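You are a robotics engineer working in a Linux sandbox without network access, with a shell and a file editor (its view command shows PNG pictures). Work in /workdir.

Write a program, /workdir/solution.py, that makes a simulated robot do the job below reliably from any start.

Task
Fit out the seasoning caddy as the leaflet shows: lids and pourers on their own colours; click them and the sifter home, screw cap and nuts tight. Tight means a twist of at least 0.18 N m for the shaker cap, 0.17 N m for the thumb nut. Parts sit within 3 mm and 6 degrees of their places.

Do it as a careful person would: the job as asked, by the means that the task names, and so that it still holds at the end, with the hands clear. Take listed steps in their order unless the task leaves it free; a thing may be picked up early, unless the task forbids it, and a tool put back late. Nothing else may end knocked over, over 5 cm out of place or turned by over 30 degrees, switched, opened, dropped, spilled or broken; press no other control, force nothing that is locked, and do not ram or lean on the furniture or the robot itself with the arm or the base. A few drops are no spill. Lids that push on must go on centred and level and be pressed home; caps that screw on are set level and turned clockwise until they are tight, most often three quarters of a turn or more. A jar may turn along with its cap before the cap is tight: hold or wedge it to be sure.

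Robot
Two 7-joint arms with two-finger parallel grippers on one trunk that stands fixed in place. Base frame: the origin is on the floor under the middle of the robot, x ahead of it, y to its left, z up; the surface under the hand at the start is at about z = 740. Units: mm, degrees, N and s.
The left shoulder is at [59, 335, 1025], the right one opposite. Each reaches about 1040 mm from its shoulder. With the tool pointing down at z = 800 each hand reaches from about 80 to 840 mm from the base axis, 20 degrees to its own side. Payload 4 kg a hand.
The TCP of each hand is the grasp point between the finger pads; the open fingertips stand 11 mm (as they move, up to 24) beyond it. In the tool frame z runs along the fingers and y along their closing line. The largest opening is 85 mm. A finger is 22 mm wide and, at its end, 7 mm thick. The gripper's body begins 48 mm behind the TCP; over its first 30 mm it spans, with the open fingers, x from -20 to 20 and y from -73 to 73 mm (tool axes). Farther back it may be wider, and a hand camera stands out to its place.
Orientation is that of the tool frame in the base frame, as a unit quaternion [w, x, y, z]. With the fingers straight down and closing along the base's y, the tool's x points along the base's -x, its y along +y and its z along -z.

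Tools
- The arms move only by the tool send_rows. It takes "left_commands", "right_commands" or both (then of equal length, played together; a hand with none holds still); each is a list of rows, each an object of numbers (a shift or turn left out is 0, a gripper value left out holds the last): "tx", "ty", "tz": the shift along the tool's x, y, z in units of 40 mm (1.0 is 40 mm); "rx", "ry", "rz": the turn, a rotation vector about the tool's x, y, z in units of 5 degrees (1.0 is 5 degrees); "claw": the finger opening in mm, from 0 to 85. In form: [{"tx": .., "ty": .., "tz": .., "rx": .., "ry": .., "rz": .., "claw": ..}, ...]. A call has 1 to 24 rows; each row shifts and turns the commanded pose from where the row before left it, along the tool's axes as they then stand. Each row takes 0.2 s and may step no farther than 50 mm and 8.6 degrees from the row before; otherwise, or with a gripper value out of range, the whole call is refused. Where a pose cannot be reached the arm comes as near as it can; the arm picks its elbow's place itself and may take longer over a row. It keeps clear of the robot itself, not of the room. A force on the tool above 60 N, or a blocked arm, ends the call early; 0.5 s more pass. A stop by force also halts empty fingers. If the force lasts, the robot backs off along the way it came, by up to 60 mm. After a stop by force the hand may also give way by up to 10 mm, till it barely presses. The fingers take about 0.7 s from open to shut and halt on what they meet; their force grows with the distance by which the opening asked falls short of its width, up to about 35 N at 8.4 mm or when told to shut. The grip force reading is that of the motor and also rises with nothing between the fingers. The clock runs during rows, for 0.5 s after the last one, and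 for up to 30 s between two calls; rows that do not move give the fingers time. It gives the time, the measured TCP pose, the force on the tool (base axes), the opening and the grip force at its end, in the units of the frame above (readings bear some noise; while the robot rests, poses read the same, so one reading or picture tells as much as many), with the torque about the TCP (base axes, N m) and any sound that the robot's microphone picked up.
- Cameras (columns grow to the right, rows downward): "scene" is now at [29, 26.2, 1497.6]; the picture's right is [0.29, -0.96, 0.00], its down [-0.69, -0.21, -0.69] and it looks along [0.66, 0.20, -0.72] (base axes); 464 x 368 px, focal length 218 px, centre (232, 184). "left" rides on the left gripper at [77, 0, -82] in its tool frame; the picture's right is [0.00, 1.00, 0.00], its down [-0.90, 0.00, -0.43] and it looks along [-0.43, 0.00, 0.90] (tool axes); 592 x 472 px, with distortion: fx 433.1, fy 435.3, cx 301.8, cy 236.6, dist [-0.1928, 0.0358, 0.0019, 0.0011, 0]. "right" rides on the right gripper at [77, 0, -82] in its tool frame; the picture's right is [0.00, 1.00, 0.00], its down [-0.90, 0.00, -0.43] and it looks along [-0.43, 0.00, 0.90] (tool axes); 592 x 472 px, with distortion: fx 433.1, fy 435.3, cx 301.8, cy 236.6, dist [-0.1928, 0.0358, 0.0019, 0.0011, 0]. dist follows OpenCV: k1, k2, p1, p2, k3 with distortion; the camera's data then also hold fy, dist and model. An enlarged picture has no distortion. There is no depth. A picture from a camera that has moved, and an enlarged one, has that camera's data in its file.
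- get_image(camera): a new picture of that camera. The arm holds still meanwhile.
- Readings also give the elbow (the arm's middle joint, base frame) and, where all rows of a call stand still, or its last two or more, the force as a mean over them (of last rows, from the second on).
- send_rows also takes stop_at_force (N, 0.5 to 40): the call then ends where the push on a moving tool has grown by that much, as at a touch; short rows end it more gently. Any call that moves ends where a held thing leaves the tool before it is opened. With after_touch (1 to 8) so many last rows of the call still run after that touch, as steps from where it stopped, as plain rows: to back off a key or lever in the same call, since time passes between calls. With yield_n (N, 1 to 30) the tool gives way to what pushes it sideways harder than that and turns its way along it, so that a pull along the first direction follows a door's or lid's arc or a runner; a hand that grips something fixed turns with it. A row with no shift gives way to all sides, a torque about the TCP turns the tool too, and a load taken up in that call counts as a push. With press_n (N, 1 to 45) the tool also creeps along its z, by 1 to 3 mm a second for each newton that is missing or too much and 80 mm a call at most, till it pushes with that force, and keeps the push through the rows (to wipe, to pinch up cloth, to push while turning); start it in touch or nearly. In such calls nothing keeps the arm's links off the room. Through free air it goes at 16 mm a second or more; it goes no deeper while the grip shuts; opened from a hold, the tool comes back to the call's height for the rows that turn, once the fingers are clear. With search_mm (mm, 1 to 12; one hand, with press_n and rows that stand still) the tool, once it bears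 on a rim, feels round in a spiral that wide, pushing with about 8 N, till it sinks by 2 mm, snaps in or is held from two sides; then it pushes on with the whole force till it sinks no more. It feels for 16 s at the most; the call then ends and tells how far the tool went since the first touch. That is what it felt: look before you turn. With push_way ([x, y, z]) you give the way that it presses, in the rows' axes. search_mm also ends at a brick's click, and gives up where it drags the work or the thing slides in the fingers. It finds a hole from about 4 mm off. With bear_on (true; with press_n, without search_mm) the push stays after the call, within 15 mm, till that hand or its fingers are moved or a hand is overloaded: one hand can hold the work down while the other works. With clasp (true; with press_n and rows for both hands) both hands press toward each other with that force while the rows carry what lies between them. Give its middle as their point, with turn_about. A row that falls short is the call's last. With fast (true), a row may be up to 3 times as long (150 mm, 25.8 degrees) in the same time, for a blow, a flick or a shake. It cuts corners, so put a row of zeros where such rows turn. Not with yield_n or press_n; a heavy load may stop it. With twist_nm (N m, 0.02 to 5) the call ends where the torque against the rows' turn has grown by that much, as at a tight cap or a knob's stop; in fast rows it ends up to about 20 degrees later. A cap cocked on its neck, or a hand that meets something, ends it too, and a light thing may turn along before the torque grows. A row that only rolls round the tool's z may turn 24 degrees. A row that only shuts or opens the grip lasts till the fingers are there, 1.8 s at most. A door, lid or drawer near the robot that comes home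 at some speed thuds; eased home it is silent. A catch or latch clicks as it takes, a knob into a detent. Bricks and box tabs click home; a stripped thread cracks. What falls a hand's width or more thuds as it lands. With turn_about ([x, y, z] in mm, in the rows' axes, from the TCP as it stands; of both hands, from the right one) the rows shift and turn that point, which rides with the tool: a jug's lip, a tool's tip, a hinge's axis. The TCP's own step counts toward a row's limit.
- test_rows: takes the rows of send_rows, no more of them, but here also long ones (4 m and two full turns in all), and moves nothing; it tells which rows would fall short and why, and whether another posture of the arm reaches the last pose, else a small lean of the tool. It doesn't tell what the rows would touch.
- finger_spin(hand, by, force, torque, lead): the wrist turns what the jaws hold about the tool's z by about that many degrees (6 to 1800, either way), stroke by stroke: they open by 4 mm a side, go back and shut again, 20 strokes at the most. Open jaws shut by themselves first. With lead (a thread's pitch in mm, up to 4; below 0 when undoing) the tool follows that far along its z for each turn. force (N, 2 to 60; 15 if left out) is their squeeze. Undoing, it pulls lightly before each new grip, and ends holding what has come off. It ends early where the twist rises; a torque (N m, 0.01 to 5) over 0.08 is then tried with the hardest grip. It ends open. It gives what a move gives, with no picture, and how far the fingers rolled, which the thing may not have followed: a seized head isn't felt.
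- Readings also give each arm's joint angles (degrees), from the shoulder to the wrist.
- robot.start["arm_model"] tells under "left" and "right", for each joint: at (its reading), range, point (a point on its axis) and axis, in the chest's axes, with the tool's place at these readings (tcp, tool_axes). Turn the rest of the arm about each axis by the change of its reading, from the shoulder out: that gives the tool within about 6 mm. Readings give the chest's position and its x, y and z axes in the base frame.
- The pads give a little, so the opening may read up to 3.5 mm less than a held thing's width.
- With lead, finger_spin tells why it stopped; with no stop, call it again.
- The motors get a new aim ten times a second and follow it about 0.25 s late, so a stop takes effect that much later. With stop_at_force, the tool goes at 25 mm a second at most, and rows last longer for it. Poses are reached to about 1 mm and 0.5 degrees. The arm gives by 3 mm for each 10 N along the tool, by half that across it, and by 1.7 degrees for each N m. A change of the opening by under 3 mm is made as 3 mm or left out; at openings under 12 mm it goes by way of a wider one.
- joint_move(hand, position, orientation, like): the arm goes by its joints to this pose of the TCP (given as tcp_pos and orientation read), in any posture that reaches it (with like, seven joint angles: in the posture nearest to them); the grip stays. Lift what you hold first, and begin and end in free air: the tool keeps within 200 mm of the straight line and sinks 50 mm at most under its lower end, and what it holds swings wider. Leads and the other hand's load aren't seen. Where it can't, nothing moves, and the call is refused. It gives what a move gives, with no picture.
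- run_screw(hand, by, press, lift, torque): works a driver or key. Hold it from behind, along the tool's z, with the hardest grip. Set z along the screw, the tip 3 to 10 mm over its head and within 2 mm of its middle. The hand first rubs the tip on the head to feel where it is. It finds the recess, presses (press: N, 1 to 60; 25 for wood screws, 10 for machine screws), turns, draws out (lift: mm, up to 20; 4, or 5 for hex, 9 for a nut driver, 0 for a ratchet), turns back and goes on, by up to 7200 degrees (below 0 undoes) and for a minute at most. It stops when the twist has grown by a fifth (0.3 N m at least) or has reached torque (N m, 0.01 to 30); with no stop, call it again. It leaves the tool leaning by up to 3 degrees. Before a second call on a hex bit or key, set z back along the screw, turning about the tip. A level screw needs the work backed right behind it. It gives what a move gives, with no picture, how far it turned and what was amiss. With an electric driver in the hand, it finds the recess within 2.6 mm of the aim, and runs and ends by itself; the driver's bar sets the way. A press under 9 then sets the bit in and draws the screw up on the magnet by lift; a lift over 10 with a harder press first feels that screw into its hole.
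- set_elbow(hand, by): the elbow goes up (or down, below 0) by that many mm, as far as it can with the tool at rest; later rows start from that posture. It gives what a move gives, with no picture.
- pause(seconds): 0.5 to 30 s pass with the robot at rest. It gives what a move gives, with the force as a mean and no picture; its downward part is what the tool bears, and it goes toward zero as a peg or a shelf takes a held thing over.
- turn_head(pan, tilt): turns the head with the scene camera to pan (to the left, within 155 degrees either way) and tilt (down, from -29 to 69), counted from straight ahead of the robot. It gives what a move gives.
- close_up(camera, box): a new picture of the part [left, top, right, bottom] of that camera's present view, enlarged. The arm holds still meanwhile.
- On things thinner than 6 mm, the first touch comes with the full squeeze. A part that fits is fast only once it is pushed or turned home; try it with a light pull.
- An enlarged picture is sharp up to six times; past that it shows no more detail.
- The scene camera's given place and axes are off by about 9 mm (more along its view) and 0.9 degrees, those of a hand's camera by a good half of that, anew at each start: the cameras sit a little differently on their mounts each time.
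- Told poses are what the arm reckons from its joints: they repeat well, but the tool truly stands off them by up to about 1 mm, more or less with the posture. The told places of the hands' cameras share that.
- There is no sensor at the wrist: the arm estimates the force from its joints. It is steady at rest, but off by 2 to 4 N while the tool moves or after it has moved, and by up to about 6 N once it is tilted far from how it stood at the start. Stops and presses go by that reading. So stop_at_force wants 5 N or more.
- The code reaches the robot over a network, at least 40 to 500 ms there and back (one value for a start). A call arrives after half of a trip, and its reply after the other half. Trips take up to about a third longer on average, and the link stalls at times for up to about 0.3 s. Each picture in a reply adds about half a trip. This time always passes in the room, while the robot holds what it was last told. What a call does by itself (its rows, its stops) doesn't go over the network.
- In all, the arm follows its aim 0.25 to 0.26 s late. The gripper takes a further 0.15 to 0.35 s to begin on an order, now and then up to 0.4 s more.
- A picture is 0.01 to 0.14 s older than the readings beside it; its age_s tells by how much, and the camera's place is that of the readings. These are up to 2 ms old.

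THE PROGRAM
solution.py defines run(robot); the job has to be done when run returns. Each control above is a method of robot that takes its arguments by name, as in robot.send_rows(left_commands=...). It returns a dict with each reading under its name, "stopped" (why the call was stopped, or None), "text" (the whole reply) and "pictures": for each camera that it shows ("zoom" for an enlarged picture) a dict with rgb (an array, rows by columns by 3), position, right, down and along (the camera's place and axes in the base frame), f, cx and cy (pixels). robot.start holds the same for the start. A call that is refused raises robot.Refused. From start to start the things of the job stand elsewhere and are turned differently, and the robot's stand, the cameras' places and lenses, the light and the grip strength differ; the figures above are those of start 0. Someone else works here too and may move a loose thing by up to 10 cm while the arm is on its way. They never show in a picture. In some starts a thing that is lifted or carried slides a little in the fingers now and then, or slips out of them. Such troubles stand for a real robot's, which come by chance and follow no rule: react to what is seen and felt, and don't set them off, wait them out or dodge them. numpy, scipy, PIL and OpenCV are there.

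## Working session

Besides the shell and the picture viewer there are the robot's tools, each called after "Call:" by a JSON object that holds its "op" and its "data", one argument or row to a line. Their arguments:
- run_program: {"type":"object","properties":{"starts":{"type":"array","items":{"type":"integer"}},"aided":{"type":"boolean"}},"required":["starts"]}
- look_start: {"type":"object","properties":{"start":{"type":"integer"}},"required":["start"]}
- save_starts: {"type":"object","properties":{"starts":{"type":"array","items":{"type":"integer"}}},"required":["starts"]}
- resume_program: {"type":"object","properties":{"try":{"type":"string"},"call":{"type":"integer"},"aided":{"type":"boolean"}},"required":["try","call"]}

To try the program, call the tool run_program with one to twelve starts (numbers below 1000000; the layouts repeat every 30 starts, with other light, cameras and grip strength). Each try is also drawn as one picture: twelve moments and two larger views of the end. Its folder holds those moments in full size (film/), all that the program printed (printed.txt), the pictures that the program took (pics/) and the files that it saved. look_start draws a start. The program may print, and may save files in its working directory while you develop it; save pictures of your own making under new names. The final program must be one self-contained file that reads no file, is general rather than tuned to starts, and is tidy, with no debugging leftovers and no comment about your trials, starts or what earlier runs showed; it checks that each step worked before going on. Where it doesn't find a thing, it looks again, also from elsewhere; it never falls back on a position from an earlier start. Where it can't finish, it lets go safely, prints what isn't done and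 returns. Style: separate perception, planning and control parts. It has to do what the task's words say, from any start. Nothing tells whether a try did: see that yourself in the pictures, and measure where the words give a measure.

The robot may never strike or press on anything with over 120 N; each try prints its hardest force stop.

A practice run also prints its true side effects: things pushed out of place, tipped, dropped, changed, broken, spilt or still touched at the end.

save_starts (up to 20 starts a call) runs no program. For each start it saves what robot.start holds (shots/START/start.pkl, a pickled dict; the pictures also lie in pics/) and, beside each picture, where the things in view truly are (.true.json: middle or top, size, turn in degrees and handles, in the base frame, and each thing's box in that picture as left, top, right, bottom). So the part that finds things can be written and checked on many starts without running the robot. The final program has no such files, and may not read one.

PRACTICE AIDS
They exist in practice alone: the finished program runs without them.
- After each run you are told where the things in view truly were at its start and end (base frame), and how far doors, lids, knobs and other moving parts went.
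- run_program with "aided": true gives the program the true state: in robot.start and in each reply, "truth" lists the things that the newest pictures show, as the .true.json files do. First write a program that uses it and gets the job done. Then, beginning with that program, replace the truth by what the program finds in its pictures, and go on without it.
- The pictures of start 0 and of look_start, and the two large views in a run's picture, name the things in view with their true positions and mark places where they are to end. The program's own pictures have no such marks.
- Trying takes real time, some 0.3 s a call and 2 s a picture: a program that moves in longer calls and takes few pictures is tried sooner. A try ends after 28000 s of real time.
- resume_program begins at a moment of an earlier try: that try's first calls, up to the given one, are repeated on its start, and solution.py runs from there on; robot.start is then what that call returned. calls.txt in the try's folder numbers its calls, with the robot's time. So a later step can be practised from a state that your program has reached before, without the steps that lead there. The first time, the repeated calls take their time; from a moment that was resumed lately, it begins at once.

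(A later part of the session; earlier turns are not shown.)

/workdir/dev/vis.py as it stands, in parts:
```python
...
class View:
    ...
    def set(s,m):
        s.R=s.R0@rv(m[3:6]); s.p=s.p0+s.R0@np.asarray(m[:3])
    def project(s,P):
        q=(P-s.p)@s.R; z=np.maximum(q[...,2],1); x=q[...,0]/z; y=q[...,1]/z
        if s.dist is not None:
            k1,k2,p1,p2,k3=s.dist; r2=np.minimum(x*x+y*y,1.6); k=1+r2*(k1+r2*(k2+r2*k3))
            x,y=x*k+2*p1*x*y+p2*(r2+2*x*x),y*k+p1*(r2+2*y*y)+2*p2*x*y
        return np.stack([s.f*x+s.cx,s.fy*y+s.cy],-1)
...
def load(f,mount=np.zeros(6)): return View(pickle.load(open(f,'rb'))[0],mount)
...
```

View /workdir/tmp/a.png

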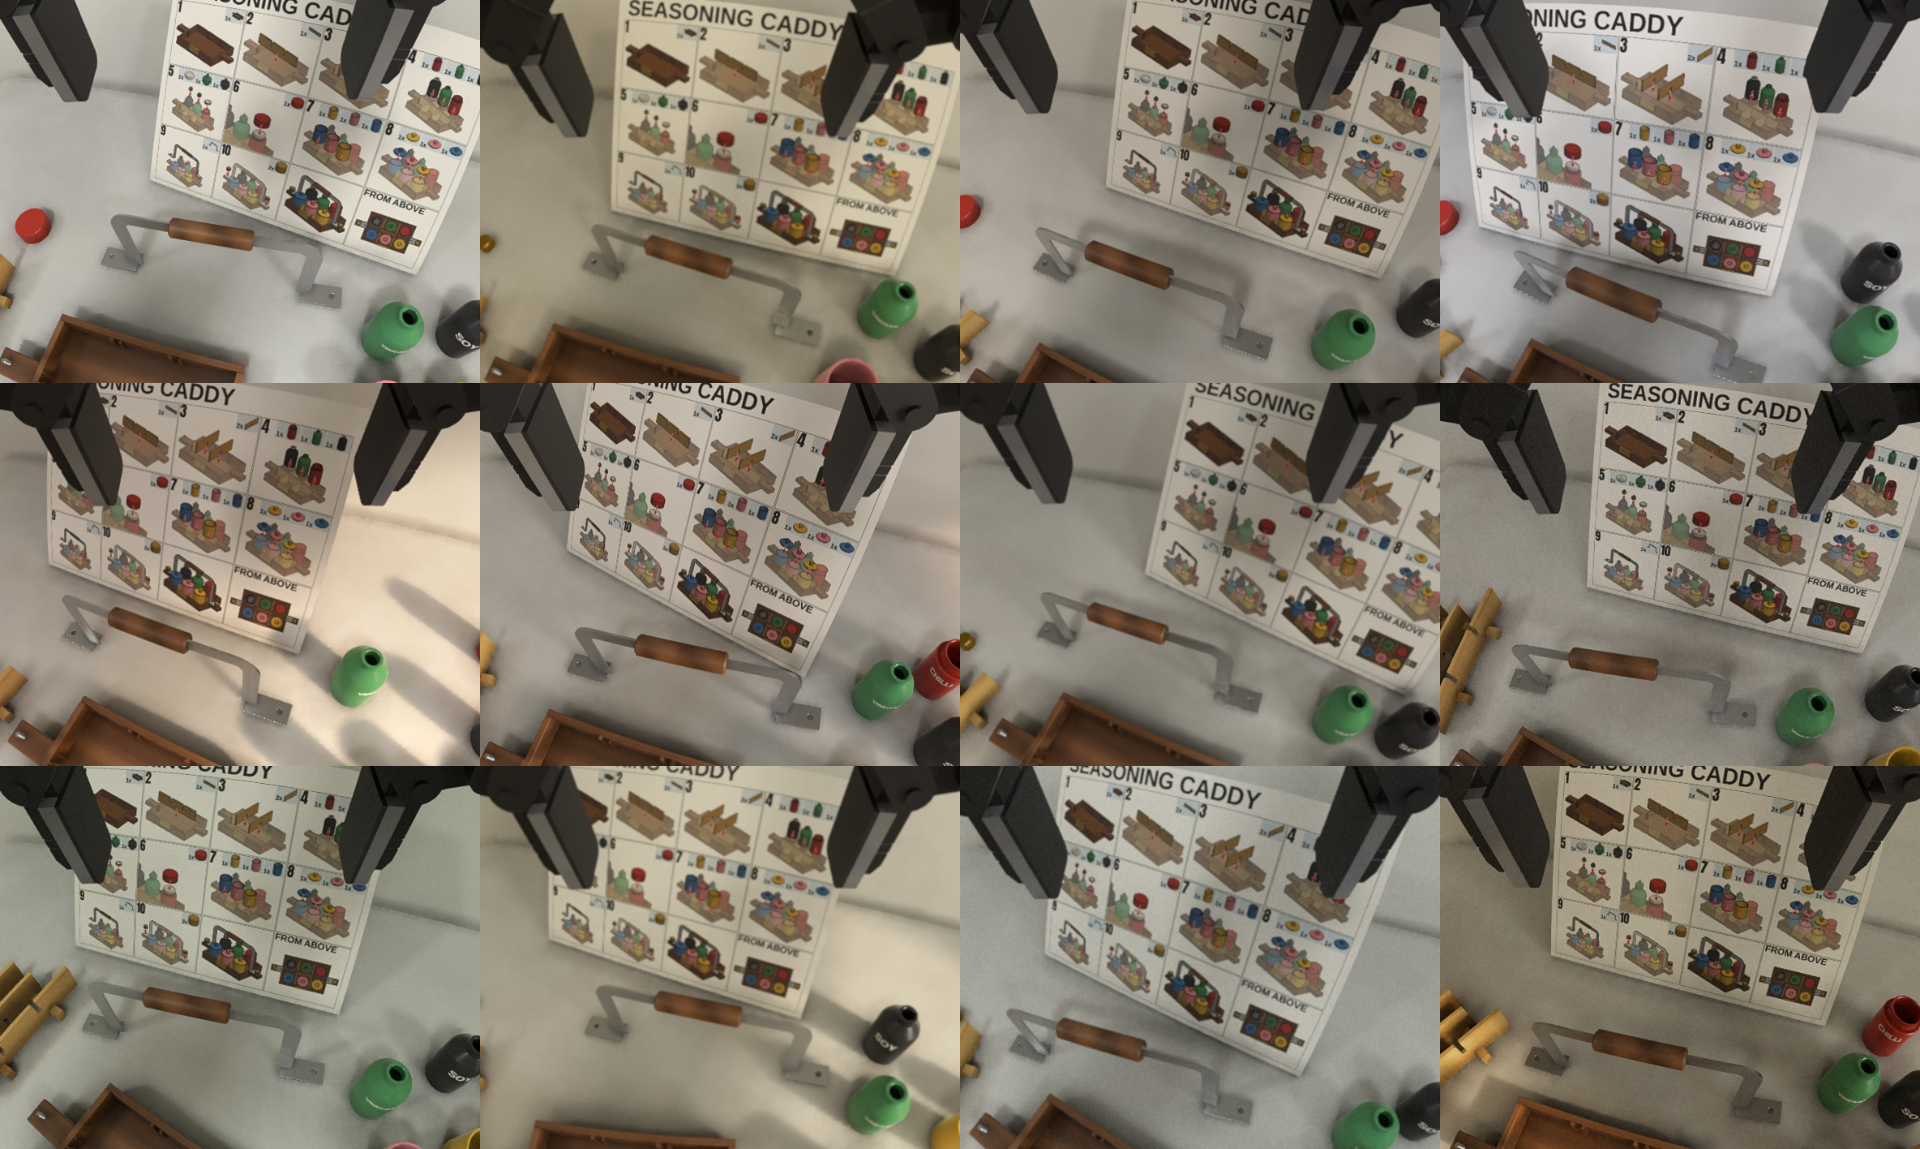

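View /workdir/tmp/b.png

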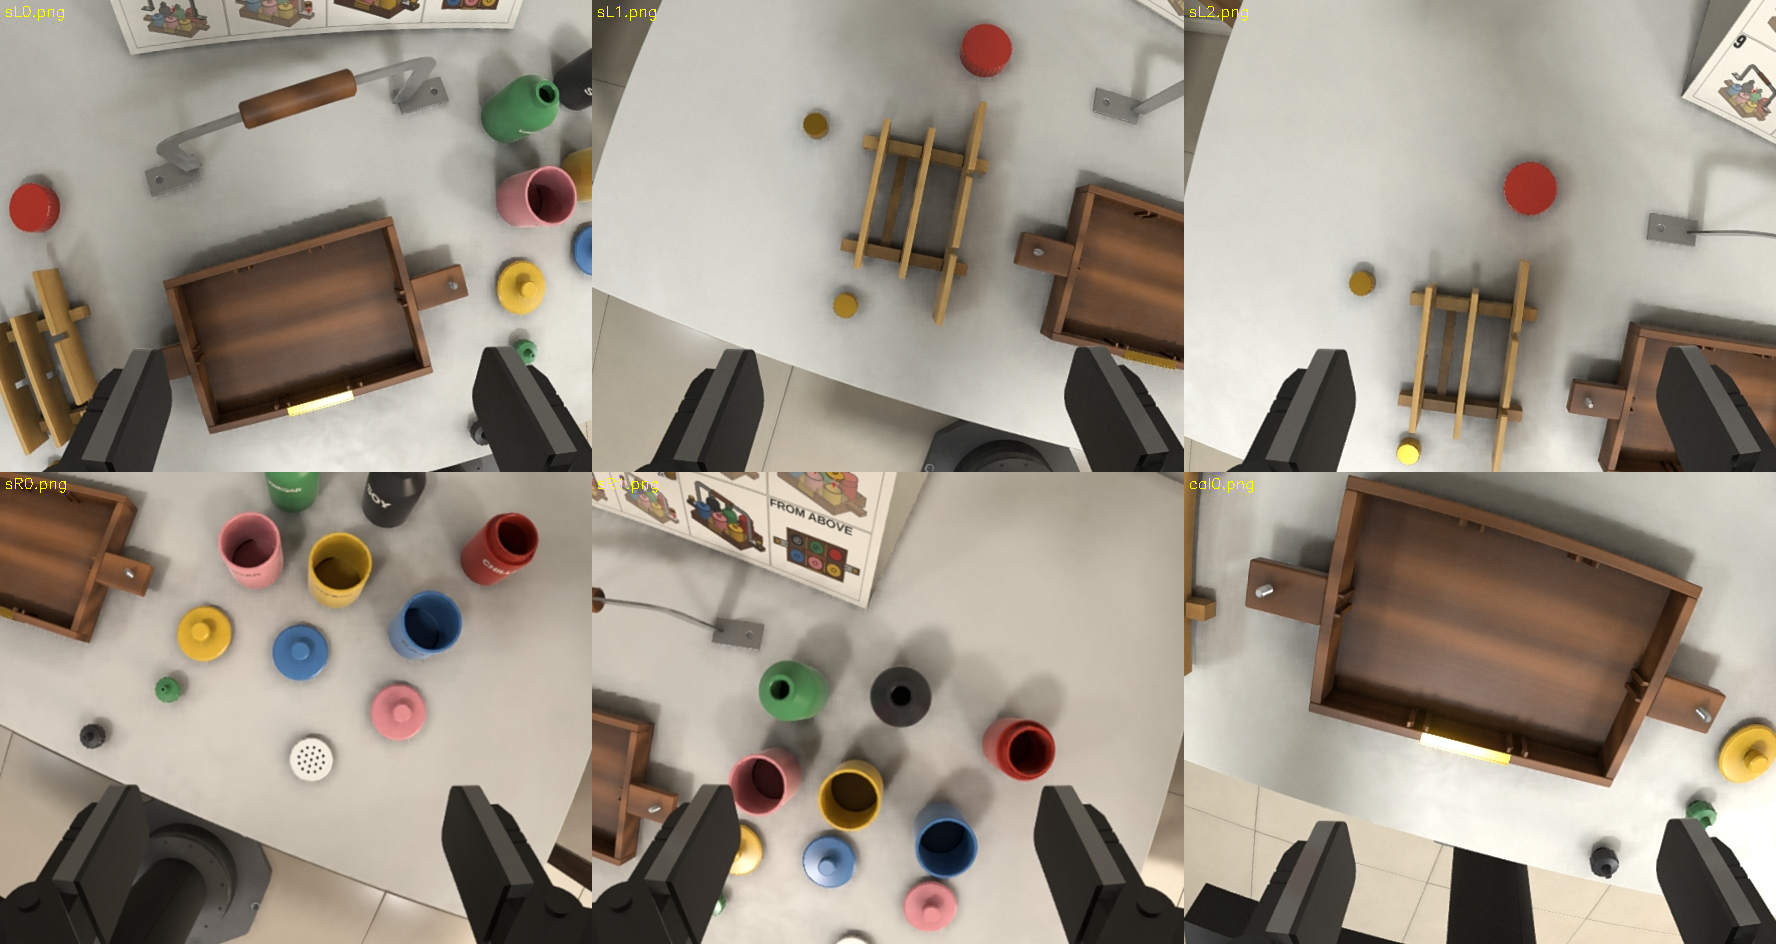

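```bash
cd /workdir; python3 - <<'E'
import pickle,sys,numpy as np,cv2
sys.path.insert(0,'dev')
from vis import *
tr=pickle.load(open('runs/007_start1/truth.pkl','rb'))
seen=set()
for t in tr:
    if t['name'] in seen: continue
    seen.add(t['name']); print({k:v for k,v in t.items() if k not in('box','boxes')})
p=pickle.load(open('runs/007_start1/sL0.pkl','rb'));print({k:v for k,v in p[0].items() if k!='rgb'})
for s in (1,2,3):
  for n in ('sL0','sR0'):
    p,(P,R),w=pickle.load(open(f'runs/007_start{s}/{n}.pkl','rb'))
    print(np.round((np.array(p['position'])-P)@R,2),np.round(np.array(p['along'])@R,4))
E
cat runs/007_start1/calls.txt | head -8
```

```text
{'name': 'caddy tray', 'centre': [605.0, 224.0, 764.0], 'size': [332.0, 158.0, 48.0], 'yaw': -87.0, 'tilt': 0, 'foot_top_z': [740.0, 788.0]}
{'name': 'long divider', 'centre': [609.0, 454.0, 767.0], 'size': [209.0, 6.0, 42.0], 'yaw': 6.0, 'tilt': 0, 'foot_top_z': [746.0, 788.0]}
{'name': 'short divider', 'centre': [605.0, 496.0, 767.0], 'size': [139.0, 6.0, 42.0], 'yaw': 6.0, 'tilt': 0, 'foot_top_z': [746.0, 788.0]}
{'name': 'salt pot', 'centre': [671.0, -210.0, 772.0], 'size': [56.0, 56.0, 64.0], 'yaw': -89.0, 'tilt': 0, 'foot_top_z': [740.0, 804.0]}
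{'name': 'sugar pot', 'centre': [677.0, -32.0, 772.0], 'size': [56.0, 56.0, 64.0], 'yaw': -86.0, 'tilt': 0, 'foot_top_z': [740.0, 804.0]}
{'name': 'pepper pot', 'centre': [689.0, -115.0, 772.0], 'size': [56.0, 56.0, 64.0], 'yaw': -81.0, 'tilt': 0, 'foot_top_z': [740.0, 804.0]}
{'name': 'soy cruet', 'centre': [789.0, -134.0, 785.0], 'size': [54.0, 54.0, 90.0], 'yaw': -116.0, 'tilt': 0, 'foot_top_z': [740.0, 830.0]}
{'name': 'vinegar cruet', 'centre': [767.0, -37.0, 785.0], 'size': [54.0, 54.0, 90.0], 'yaw': -86.0, 'tilt': 0, 'foot_top_z': [740.0, 830.0]}
{'name': 'chilli shaker', 'centre': [773.0, -253.0, 780.0], 'size': [54.0, 54.0, 80.0], 'yaw': -84.0, 'tilt': 0, 'foot_top_z': [740.0, 820.0]}
{'name': 'carrying handle', 'centre': [793.0, 184.0, 801.0], 'size': [326.0, 28.0, 123.0], 'yaw': -84.0, 'tilt': 0, 'foot_top_z': [740.0, 863.0]}
{'name': 'pot lid', 'centre': [607.0, -109.0, 753.0], 'size': [56.0, 56.0, 26.0], 'yaw': -85.0, 'tilt': 0, 'foot_top_z': [740.0, 765.0]}
{'name': 'pourer', 'centre': [448.0, 60.0, 755.0], 'size': [26.0, 26.0, 30.0], 'yaw': -99.0, 'tilt': 0, 'foot_top_z': [740.0, 770.0]}
{'name': 'sifter', 'centre': [512.0, -159.0, 746.0], 'size': [43.0, 43.0, 11.0], 'yaw': -111.0, 'tilt': 0, 'foot_top_z': [740.0, 751.0]}
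{'position': array([ 680.1,  202.2, 1179.9]), 'right': array([-0.2119, -0.9772,  0.0036]), 'down': array([-9.772e-01,  2.119e-01, -1.000e-04]), 'along': array([-6.0e-04, -3.5e-03, -1.0e+00]), 'f': 433.1, 'cx': 301.8, 'cy': 236.6, 'fy': 435.3, 'dist': array([-0.1928,  0.0358,  0.0019,  0.0011,  0.    ]), 'model': 'radial', 'age_s': 0.026}
[ 76.62  -1.07 -82.47] [-0.4301 -0.0022  0.9028]
[ 77.71  -0.28 -81.12] [-4.285e-01  1.000e-04  9.036e-01]
[ 76.04  -0.56 -82.63] [-0.4298 -0.0022  0.9029]
[ 77.62  -0.97 -81.24] [-0.4304  0.0013  0.9027]
[ 78.29   1.7  -82.01] [-0.4316 -0.0012  0.9021]
[ 75.56   1.07 -81.87] [-0.4303 -0.0013  0.9027]
1 2.5 s send_rows
2 2.6 s get_image
3 7.3 s send_rows
4 7.4 s get_image
5 10.2 s send_rows
6 10.3 s get_image
7 11.8 s send_rows
8 11.8 s get_image
```

```bash
cd /workdir; python3 - <<'E'
import pickle,sys,numpy as np,cv2
sys.path.insert(0,'dev')
from vis import *
for s in (1,3):
  for n in ('leaf','sL0','sL1','sL2','cal0','cal1','cal2','cal3','cal4'):
    p,(P,R),w=pickle.load(open(f'runs/007_start{s}/{n}.pkl','rb'))
    print(s,n,np.round((np.array(p['position'])-P)@R,2),np.round(np.array(p['along'])@R,4),np.round(np.array(p['right'])@R,4))
# colour stats
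from collections import defaultdict
S=defaultdict(list)
for s in range(1,13):
    tr=pickle.load(open(f'runs/007_start{s}/truth.pkl','rb')); T={}
    for t in tr: T[(t['name'],round(t['centre'][0]),round(t['centre'][1]))]=t
    for n in ('sL0','sL1','sR0','sR1'):
        v=load(f'runs/007_start{s}/{n}.pkl',np.array([0,0,7,0,0,0.]))
        im=cv2.GaussianBlur(v.rgb.astype(np.float32),(0,0),1); mx=im.max(2); mn=im.min(2)
        g=((mx-mn)<.3*mx)&(mx>np.percentile(mx,50))&(mx<250); wp=np.median(im[g],0)
        hsv=cv2.cvtColor(im/wp,cv2.COLOR_RGB2HSV)
        for (nm,_,_),t in T.items():
            c=np.array(t['centre']); 
            if 'divider' in nm: a=np.radians(t['yaw']); P=c+np.linspace(-60,60,30)[:,None]*[np.cos(a),np.sin(a),0]+[0,0,12]
            elif 'handle' in nm: a=np.radians(t['yaw']); P=c+np.linspace(-35,35,30)[:,None]*[np.cos(a),np.sin(a),0]+[0,0,51]
            else: P=c+np.random.uniform(-.22,.22,(40,3))*t['size']
            u=v.project(P)
            if u.min()<10 or u[:,0].max()>580 or u[:,1].max()>310: continue
            h=hsv[u[:,1].astype(int),u[:,0].astype(int)]; h[:,0]=(h[:,0]+60)%360-60
            if nm in('pot lid','pourer'): nm+=' %d'%(np.round(np.median(h[:,0])/50)*50 if np.median(h[:,1])>.3 else 999)
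            S[nm].append(h)
for k,h in sorted(S.items()):
    h=np.vstack(h); print(k,len(h),*[np.round(np.percentile(h[:,i],[3,15,50,85,97]),2 if i else 0) for i in range(3)])
E
```

```text
1 leaf [ 76.56   1.35 -81.58] [-0.4321 -0.0011  0.9019] [-4.0e-04  1.0e+00  1.1e-03]
1 sL0 [ 76.62  -1.07 -82.47] [-0.4301 -0.0022  0.9028] [-3.400e-03  9.999e-01  8.000e-04]
1 sL1 [ 77.53  -1.25 -81.98] [-4.309e-01 -7.000e-04  9.024e-01] [-1.5000e-03  1.0001e+00  2.0000e-04]
1 sL2 [ 77.51  -1.31 -81.68] [-0.4299  0.001   0.9029] [-6.000e-04  9.999e-01 -1.500e-03]
1 cal0 [ 77.01  -1.05 -82.08] [-0.4298 -0.0016  0.9029] [-1.9e-03  1.0e+00  9.0e-04]
1 cal1 [ 78.05   0.81 -82.24] [-4.298e-01 -6.000e-04  9.029e-01] [-2.6e-03  1.0e+00 -6.0e-04]
1 cal2 [ 75.74  -0.59 -82.09] [-4.312e-01 -1.000e-04  9.022e-01] [1.2000e-03 1.0001e+00 5.0000e-04]
1 cal3 [ 76.43   1.69 -81.91] [-0.4311 -0.0011  0.9024] [-2.5e-03  1.0e+00 -1.0e-04]
1 cal4 [ 75.52   0.72 -81.31] [-4.310e-01 -3.000e-04  9.024e-01] [-2.500e-03  9.999e-01 -8.000e-04]
3 leaf [ 76.97  -1.98 -82.36] [-0.4308  0.0013  0.9025] [ 1.5e-03  1.0e+00 -7.0e-04]
3 sL0 [ 78.29   1.7  -82.01] [-0.4316 -0.0012  0.9021] [-1.000e-03  9.999e-01  9.000e-04]
3 sL1 [ 77.28   2.01 -81.87] [-0.4312 -0.0022  0.9023] [-0.001   1.      0.0019]
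3 sL2 [ 77.43   1.91 -82.02] [-4.301e-01 -3.000e-04  9.028e-01] [8.e-04 1.e+00 7.e-04]
3 cal0 [ 76.98   2.09 -81.97] [-4.304e-01 -8.000e-04  9.027e-01] [-4.e-04  1.e+00  6.e-04]
3 cal1 [ 75.06   0.15 -82.12] [-4.290e-01  7.000e-04  9.033e-01] [-8.000e-04  9.999e-01 -1.200e-03]
3 cal2 [ 78.61  -0.26 -82.17] [-0.4304  0.001   0.9027] [ 2.1e-03  1.0e+00 -2.0e-04]
3 cal3 [ 76.93  -1.77 -82.28] [-0.4301  0.0014  0.9027] [ 1.3e-03  1.0e+00 -9.0e-04]
3 cal4 [ 77.8   -1.16 -82.91] [-0.4289  0.      0.9034] [1.3e-03 1.0e+00 6.0e-04]
carrying handle 360 [21. 23. 25. 26. 27.] [0.1  0.29 0.48 0.53 0.56] [0.39 0.47 0.57 0.69 0.79]
chilli shaker 800 [-0.  1.  4.  5.  7.] [0.64 0.72 0.86 0.95 0.98] [0.07 0.09 0.17 0.66 0.78]
long divider 390 [26. 31. 35. 37. 39.] [0.03 0.25 0.46 0.5  0.57] [0.32 0.43 0.65 0.92 0.96]
pepper pot 560 [34. 35. 38. 43. 45.] [0.69 0.82 0.88 0.93 0.96] [0.19 0.23 0.29 0.4  0.78]
pot lid 0 400 [-15.  -9.  -8.  -7.  -5.] [0.25 0.33 0.35 0.38 0.4 ] [0.74 0.83 1.02 1.11 1.15]
pot lid 200 480 [213. 213. 214. 215. 215.] [0.54 0.56 0.58 0.59 0.6 ] [0.6  0.68 0.84 0.93 1.03]
pot lid 50 960 [40. 43. 44. 46. 52.] [0.52 0.64 0.72 0.76 0.83] [0.74 0.86 1.05 1.25 1.4 ]
pot lid 999 80 [-21. -14. -12.  -8.  -6.] [0.18 0.26 0.28 0.33 0.36] [0.89 1.04 1.06 1.14 1.15]
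pourer 150 360 [128. 131. 133. 136. 139.] [0.12 0.32 0.41 0.43 0.45] [0.44 0.54 0.68 0.79 0.97]
pourer 999 440 [-42.   8. 225. 251. 288.] [0.01 0.02 0.04 0.07 0.1 ] [0.16 0.21 0.28 0.45 0.87]
salt pot 520 [214. 214. 218. 222. 224.] [0.5  0.63 0.69 0.79 0.86] [0.09 0.12 0.17 0.29 0.67]
short divider 720 [29. 33. 36. 37. 40.] [0.03 0.16 0.46 0.5  0.56] [0.26 0.39 0.71 0.91 0.96]
sifter 40 [109. 167. 200. 203. 204.] [0.01 0.01 0.03 0.03 0.04] [0.81 0.85 1.13 1.22 1.23]
soy cruet 600 [-49. -22.  45. 262. 289.] [0.01 0.02 0.05 0.19 0.47] [0.01 0.02 0.23 0.29 0.41]
sugar pot 1000 [-9. -7. -3. -0.  2.] [0.32 0.42 0.58 0.68 0.77] [0.15 0.2  0.29 0.58 1.03]
vinegar cruet 960 [122. 128. 132. 135. 138.] [0.33 0.39 0.42 0.44 0.73] [0.05 0.48 0.62 0.74 0.86]
```

```bash
cd /workdir; python3 - <<'E'
import pickle,sys,numpy as np,cv2
sys.path.insert(0,'dev')
from vis import *
np.set_printoptions(suppress=True,precision=2)
a=np.arctan2(.4305,.9026); M=np.array([[0,1,0],[-np.cos(a),0,-np.sin(a)],[-np.sin(a),0,np.cos(a)]]).T
for s in (1,3,5):
  for n in ('leaf','sL0','sL1','sL2','cal0','cal1','cal2','cal3','cal4','sR0','sR1','rcal0','rcal1'):
    p,(P,R),w=pickle.load(open(f'runs/007_start{s}/{n}.pkl','rb'))
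    v=View(p)
    print(s,n,P,np.array(p['position'])-P-R@[77,0,-82],Rot.from_matrix(v.R0@(R@M).T).as_rotvec(degrees=True))
for s in (0,1,3,5):
    st=pickle.load(open(f'shots/{s}/start.pkl','rb'))
    for h in('left','right'):
        q=st[h+'_orientation'];R=Rot.from_quat([*q[1:],q[0]]).as_matrix();p=st['pictures'][h]; v=View(p)
        print(s,h,np.array(p['position'])-st[h+'_tcp_pos']-R@[77,0,-82],Rot.from_matrix(v.R0@(R@M).T).as_rotvec(degrees=True))
E
cat runs/007_start1/printed.txt | head -20
```

```text
1 leaf [ 708.9  133.7 1112.8] [ 0.11  1.44 -0.29] [-0.02 -0.11 -0.04]
1 sL0 [ 646.8  207.6 1072.5] [-0.31  1.16  0.25] [ 0.12 -0.05 -0.15]
1 sL1 [ 528.1  488.6 1071.7] [0.07 1.34 0.21] [ 0.03  0.04 -0.07]
1 sL2 [ 687.5  491.3 1072.1] [ 0.26  1.41 -0.07] [-0.05 -0.05 -0.07]
1 cal0 [605.4 225.5 959.6] [-0.35  0.99  0.08] [ 0.06 -0.02 -0.11]
1 cal1 [604.5 223.9 959.3] [0.4  1.26 0.24] [ 0.05 -0.02 -0.15]
1 cal2 [605.  223.9 959. ] [0.12 1.39 0.09] [ 0.05 -0.01  0.07]
1 cal3 [605.4 223.6 959.4] [-0.04  1.79 -0.1 ] [ 0.01 -0.03 -0.14]
1 cal4 [562.5 150.1 896. ] [ 0.18  1.77 -0.14] [ 0.07  0.07 -0.12]
1 sR0 [ 528.6 -142.7 1072.4] [ 0.84  0.64 -0.5 ] [ 0.04 -0.12 -0.03]
1 sR1 [ 747.4 -140.5 1073.5] [ 0.7   0.98 -0.37] [-0.02 -0.11 -0.07]
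1 rcal0 [ 497.3  114.7 1016. ] [ 1.05  1.06 -0.4 ] [ 0.   -0.11 -0.13]
1 rcal1 [457.  196.3 994. ] [ 1.04  0.76 -1.08] [ 0.08 -0.06  0.01]
3 leaf [ 722.   144.4 1100.1] [ 0.53 -1.91  0.34] [ 0.02 -0.01  0.09]
3 sL0 [ 646.5  207.4 1072.5] [ 0.79 -1.9   0.57] [ 0.08  0.06 -0.03]
3 sL1 [ 525.9  489.4 1073.2] [ 0.93 -1.8   0.01] [ 0.11  0.08 -0.01]
3 sL2 [ 684.5  492.6 1073.7] [ 0.85 -1.76  0.2 ] [ 0.02 -0.03  0.06]
3 cal0 [578.1 203.3 960.2] [ 0.7  -1.97 -0.02] [ 0.04  0.01 -0.02]
3 cal1 [578.  203.2 960.3] [ 0.81 -1.77  0.13] [ 0.11 -0.03 -0.05]
3 cal2 [578.4 202.4 960.1] [ 0.78 -1.43  0.17] [-0.01  0.    0.12]
3 cal3 [578.1 202.2 959.7] [ 0.66 -1.64  0.3 ] [0.04 0.04 0.07]
3 cal4 [534.9 129.5 894.9] [ 0.47 -1.5   0.58] [-0.12  0.    0.06]
3 sR0 [ 528.7 -142.9 1072.3] [-0.75 -1.46 -0.74] [0.07 0.02 0.03]
3 sR1 [ 747.6 -138.9 1073. ] [-0.69 -1.02 -1.02] [0.08 0.05 0.06]
3 rcal0 [ 469.3   95.1 1015.7] [-0.59 -0.69 -0.54] [0.06 0.01 0.07]
3 rcal1 [429.1 176.5 992.9] [-0.65 -1.38 -0.8 ] [0.11 0.05 0.23]
5 leaf [ 718.   139.  1099.4] [0.33 1.64 0.67] [ 0.1  -0.01 -0.08]
5 sL0 [ 646.7  206.6 1072.7] [-0.03  2.11  0.61] [ 0.   -0.09 -0.09]
5 sL1 [ 528.6  489.3 1074.3] [0.27 1.72 0.26] [ 0.07 -0.1  -0.02]
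5 sL2 [ 688.3  490.3 1072.8] [-0.03  1.84  0.61] [ 0.1  -0.25  0.01]
5 cal0 [601.  219.9 960.5] [-0.1   1.91  0.45] [ 0.02 -0.07 -0.06]
5 cal1 [600.3 219.2 960. ] [0.46 2.03 0.37] [ 0.06 -0.03 -0.11]
5 cal2 [600.8 219.4 960.2] [0.41 2.12 0.51] [ 0.03 -0.08 -0.07]
5 cal3 [600.6 219.  959.8] [0.46 1.94 0.67] [-0.06 -0.13  0.02]
5 cal4 [557.1 145.4 895.7] [0.6  2.35 0.35] [ 0.05 -0.05 -0.04]
5 sR0 [ 528.2 -143.2 1072.8] [ 1.45  0.89 -0.7 ] [-0.04 -0.09  0.02]
5 sR1 [ 747.3 -139.8 1073.4] [ 1.    1.26 -0.97] [-0.   -0.21  0.01]
5 rcal0 [ 493.2  109.9 1015.6] [ 1.43  0.98 -0.32] [ 0.07 -0.18 -0.18]
5 rcal1 [452.5 191.8 993. ] [ 0.96  0.58 -1.01] [ 0.09 -0.22 -0.1 ]
0 left [-1.1  0.1  0.4] [0.09 0.09 0.01]
0 right [-0.14  1.4  -0.45] [0.07 0.09 0.  ]
1 left [ 0.24  1.75 -0.05] [ 0.01 -0.06 -0.09]
1 right [ 0.86  0.9  -0.55] [ 0.05  0.03 -0.08]
3 left [ 0.73 -1.35  0.25] [-0.02 -0.01 -0.01]
3 right [-0.64 -1.3  -0.75] [-0.01  0.05  0.04]
5 left [0.2 1.6 0.4] [ 0.01 -0.13 -0.01]
5 right [ 1.4   0.77 -0.6 ] [-0.02 -0.16 -0.07]
go left [ 757.6  137.2 1117.9] err [-48.7  -3.5  -5.1] [-0.06  2.23 -3.13] t 2.5 F [-0.5, 0.9, 0.5] J [ 20.  58. -13.   1.  22. 111. 146.]
go left [ 646.9  207.2 1073. ] err [-0.1  0.4 -0.5] [-0.34 -0.01  0.18] t 7.3 F [0.9, -1.3, 0.6] J [16. 22.  7. 80. -5. 53.  4.]
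go left [ 527.8  489.4 1073. ] err [ 0.3 -0.8 -1.3] [-0.16 -0.39  0.02] t 10.2 F [-0.7, -1.5, 0.5] J [-3.  8. 19. 99. -6. 48.  6.]
go left [ 687.1  491.8 1073. ] err [ 0.4 -0.5 -0.9] [-0.05  0.37  0.11] t 11.8 F [-1.0, -0.2, 1.4] J [ -5.  29.  16.  68. -11.  58.   8.]
go right [ 528.6 -142.8 1073. ] err [-0.   0.1 -0.6] [-0.03  0.35 -0.39] t 16.7 F [-0.8, -0.4, -0.2] J [  8.  11. -16.  96.   5.  49.  -4.]
go right [ 747.4 -139.3 1073. ] err [ 0.  -1.2  0.5] [ 0.21  0.11 -0.14] t 19.2 F [-1.0, 1.0, -0.2] J [ 11.  40. -11.  50.   8.  65.  -4.]
go right [ 450. -300. 1000.] err [ 0.1  0.5 -0.1] [ 0.15  0.19 -0.21] t 22.3 F [-1.4, 0.4, 0.1] J [ -1.   2.  -7. 117.   3.  41.  -8.]
go left [605. 224. 960.] err [ 0.4  1.5 -0.4] [-0.09 -0.13  0.04] t 25.0 F [0.4, -0.7, 0.4] J [ 20.  37.  17.  70. -11.  74. -23.]
go left [605. 224. 960.] err [-0.5 -0.1 -0.7] [ 0.03 -0.16 -0.05] t 28.9 F [0.3, -0.7, 0.2] J [  30.   40.   37.   71.  -24.   76. -104.]
go left [605. 224. 960.] err [ 0.  -0.1 -1. ] [ 0.09 -0.07 -0.21] t 34.2 F [-0.6, -0.8, -0.1] J [ 8. 38. -6. 70.  4. 73. 57.]
go left [605. 224. 960.] err [ 0.4 -0.4 -0.6] [-0.21 -0.15  0.04] t 37.5 F [0.1, -0.4, -0.9] J [ -3.  40. -26.  69.  17.  75. 137.]
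go left [562.5 150.4 895.7] err [-0.  -0.3  0.3] [ 0.07 -0.32  0.07] t 39.6 F [-0.3, 0.9, 0.8] J [27. 38. -7. 84. 28. 61. 73.]
go left [ 500.  480. 1000.] err [ 0.   0.9 -1.1] [-0.08 -0.08 -0.16] t 42.0 F [-0.1, -1.6, 0.8] J [-22.  24.  -4.  85.   2.  71. 108.]
go right [ 496.9  115.9 1016.2] err [ 0.4 -1.2 -0.2] [ 0.13  0.14 -0.04] t 45.4 F [-1.3, 0.4, -0.2] J [ 47.  20.   2. 110.  20.  -0. -21.]
go right [456.3 197.8 993.9] err [ 0.7 -1.5  0.1] [-0.05  0.12 -0.05] t 49.9 F [-1.3, -0.4, -0.2] J [ 43.  49. -40.  52.  42.  81. 115.]
real 49.90427255630493
```

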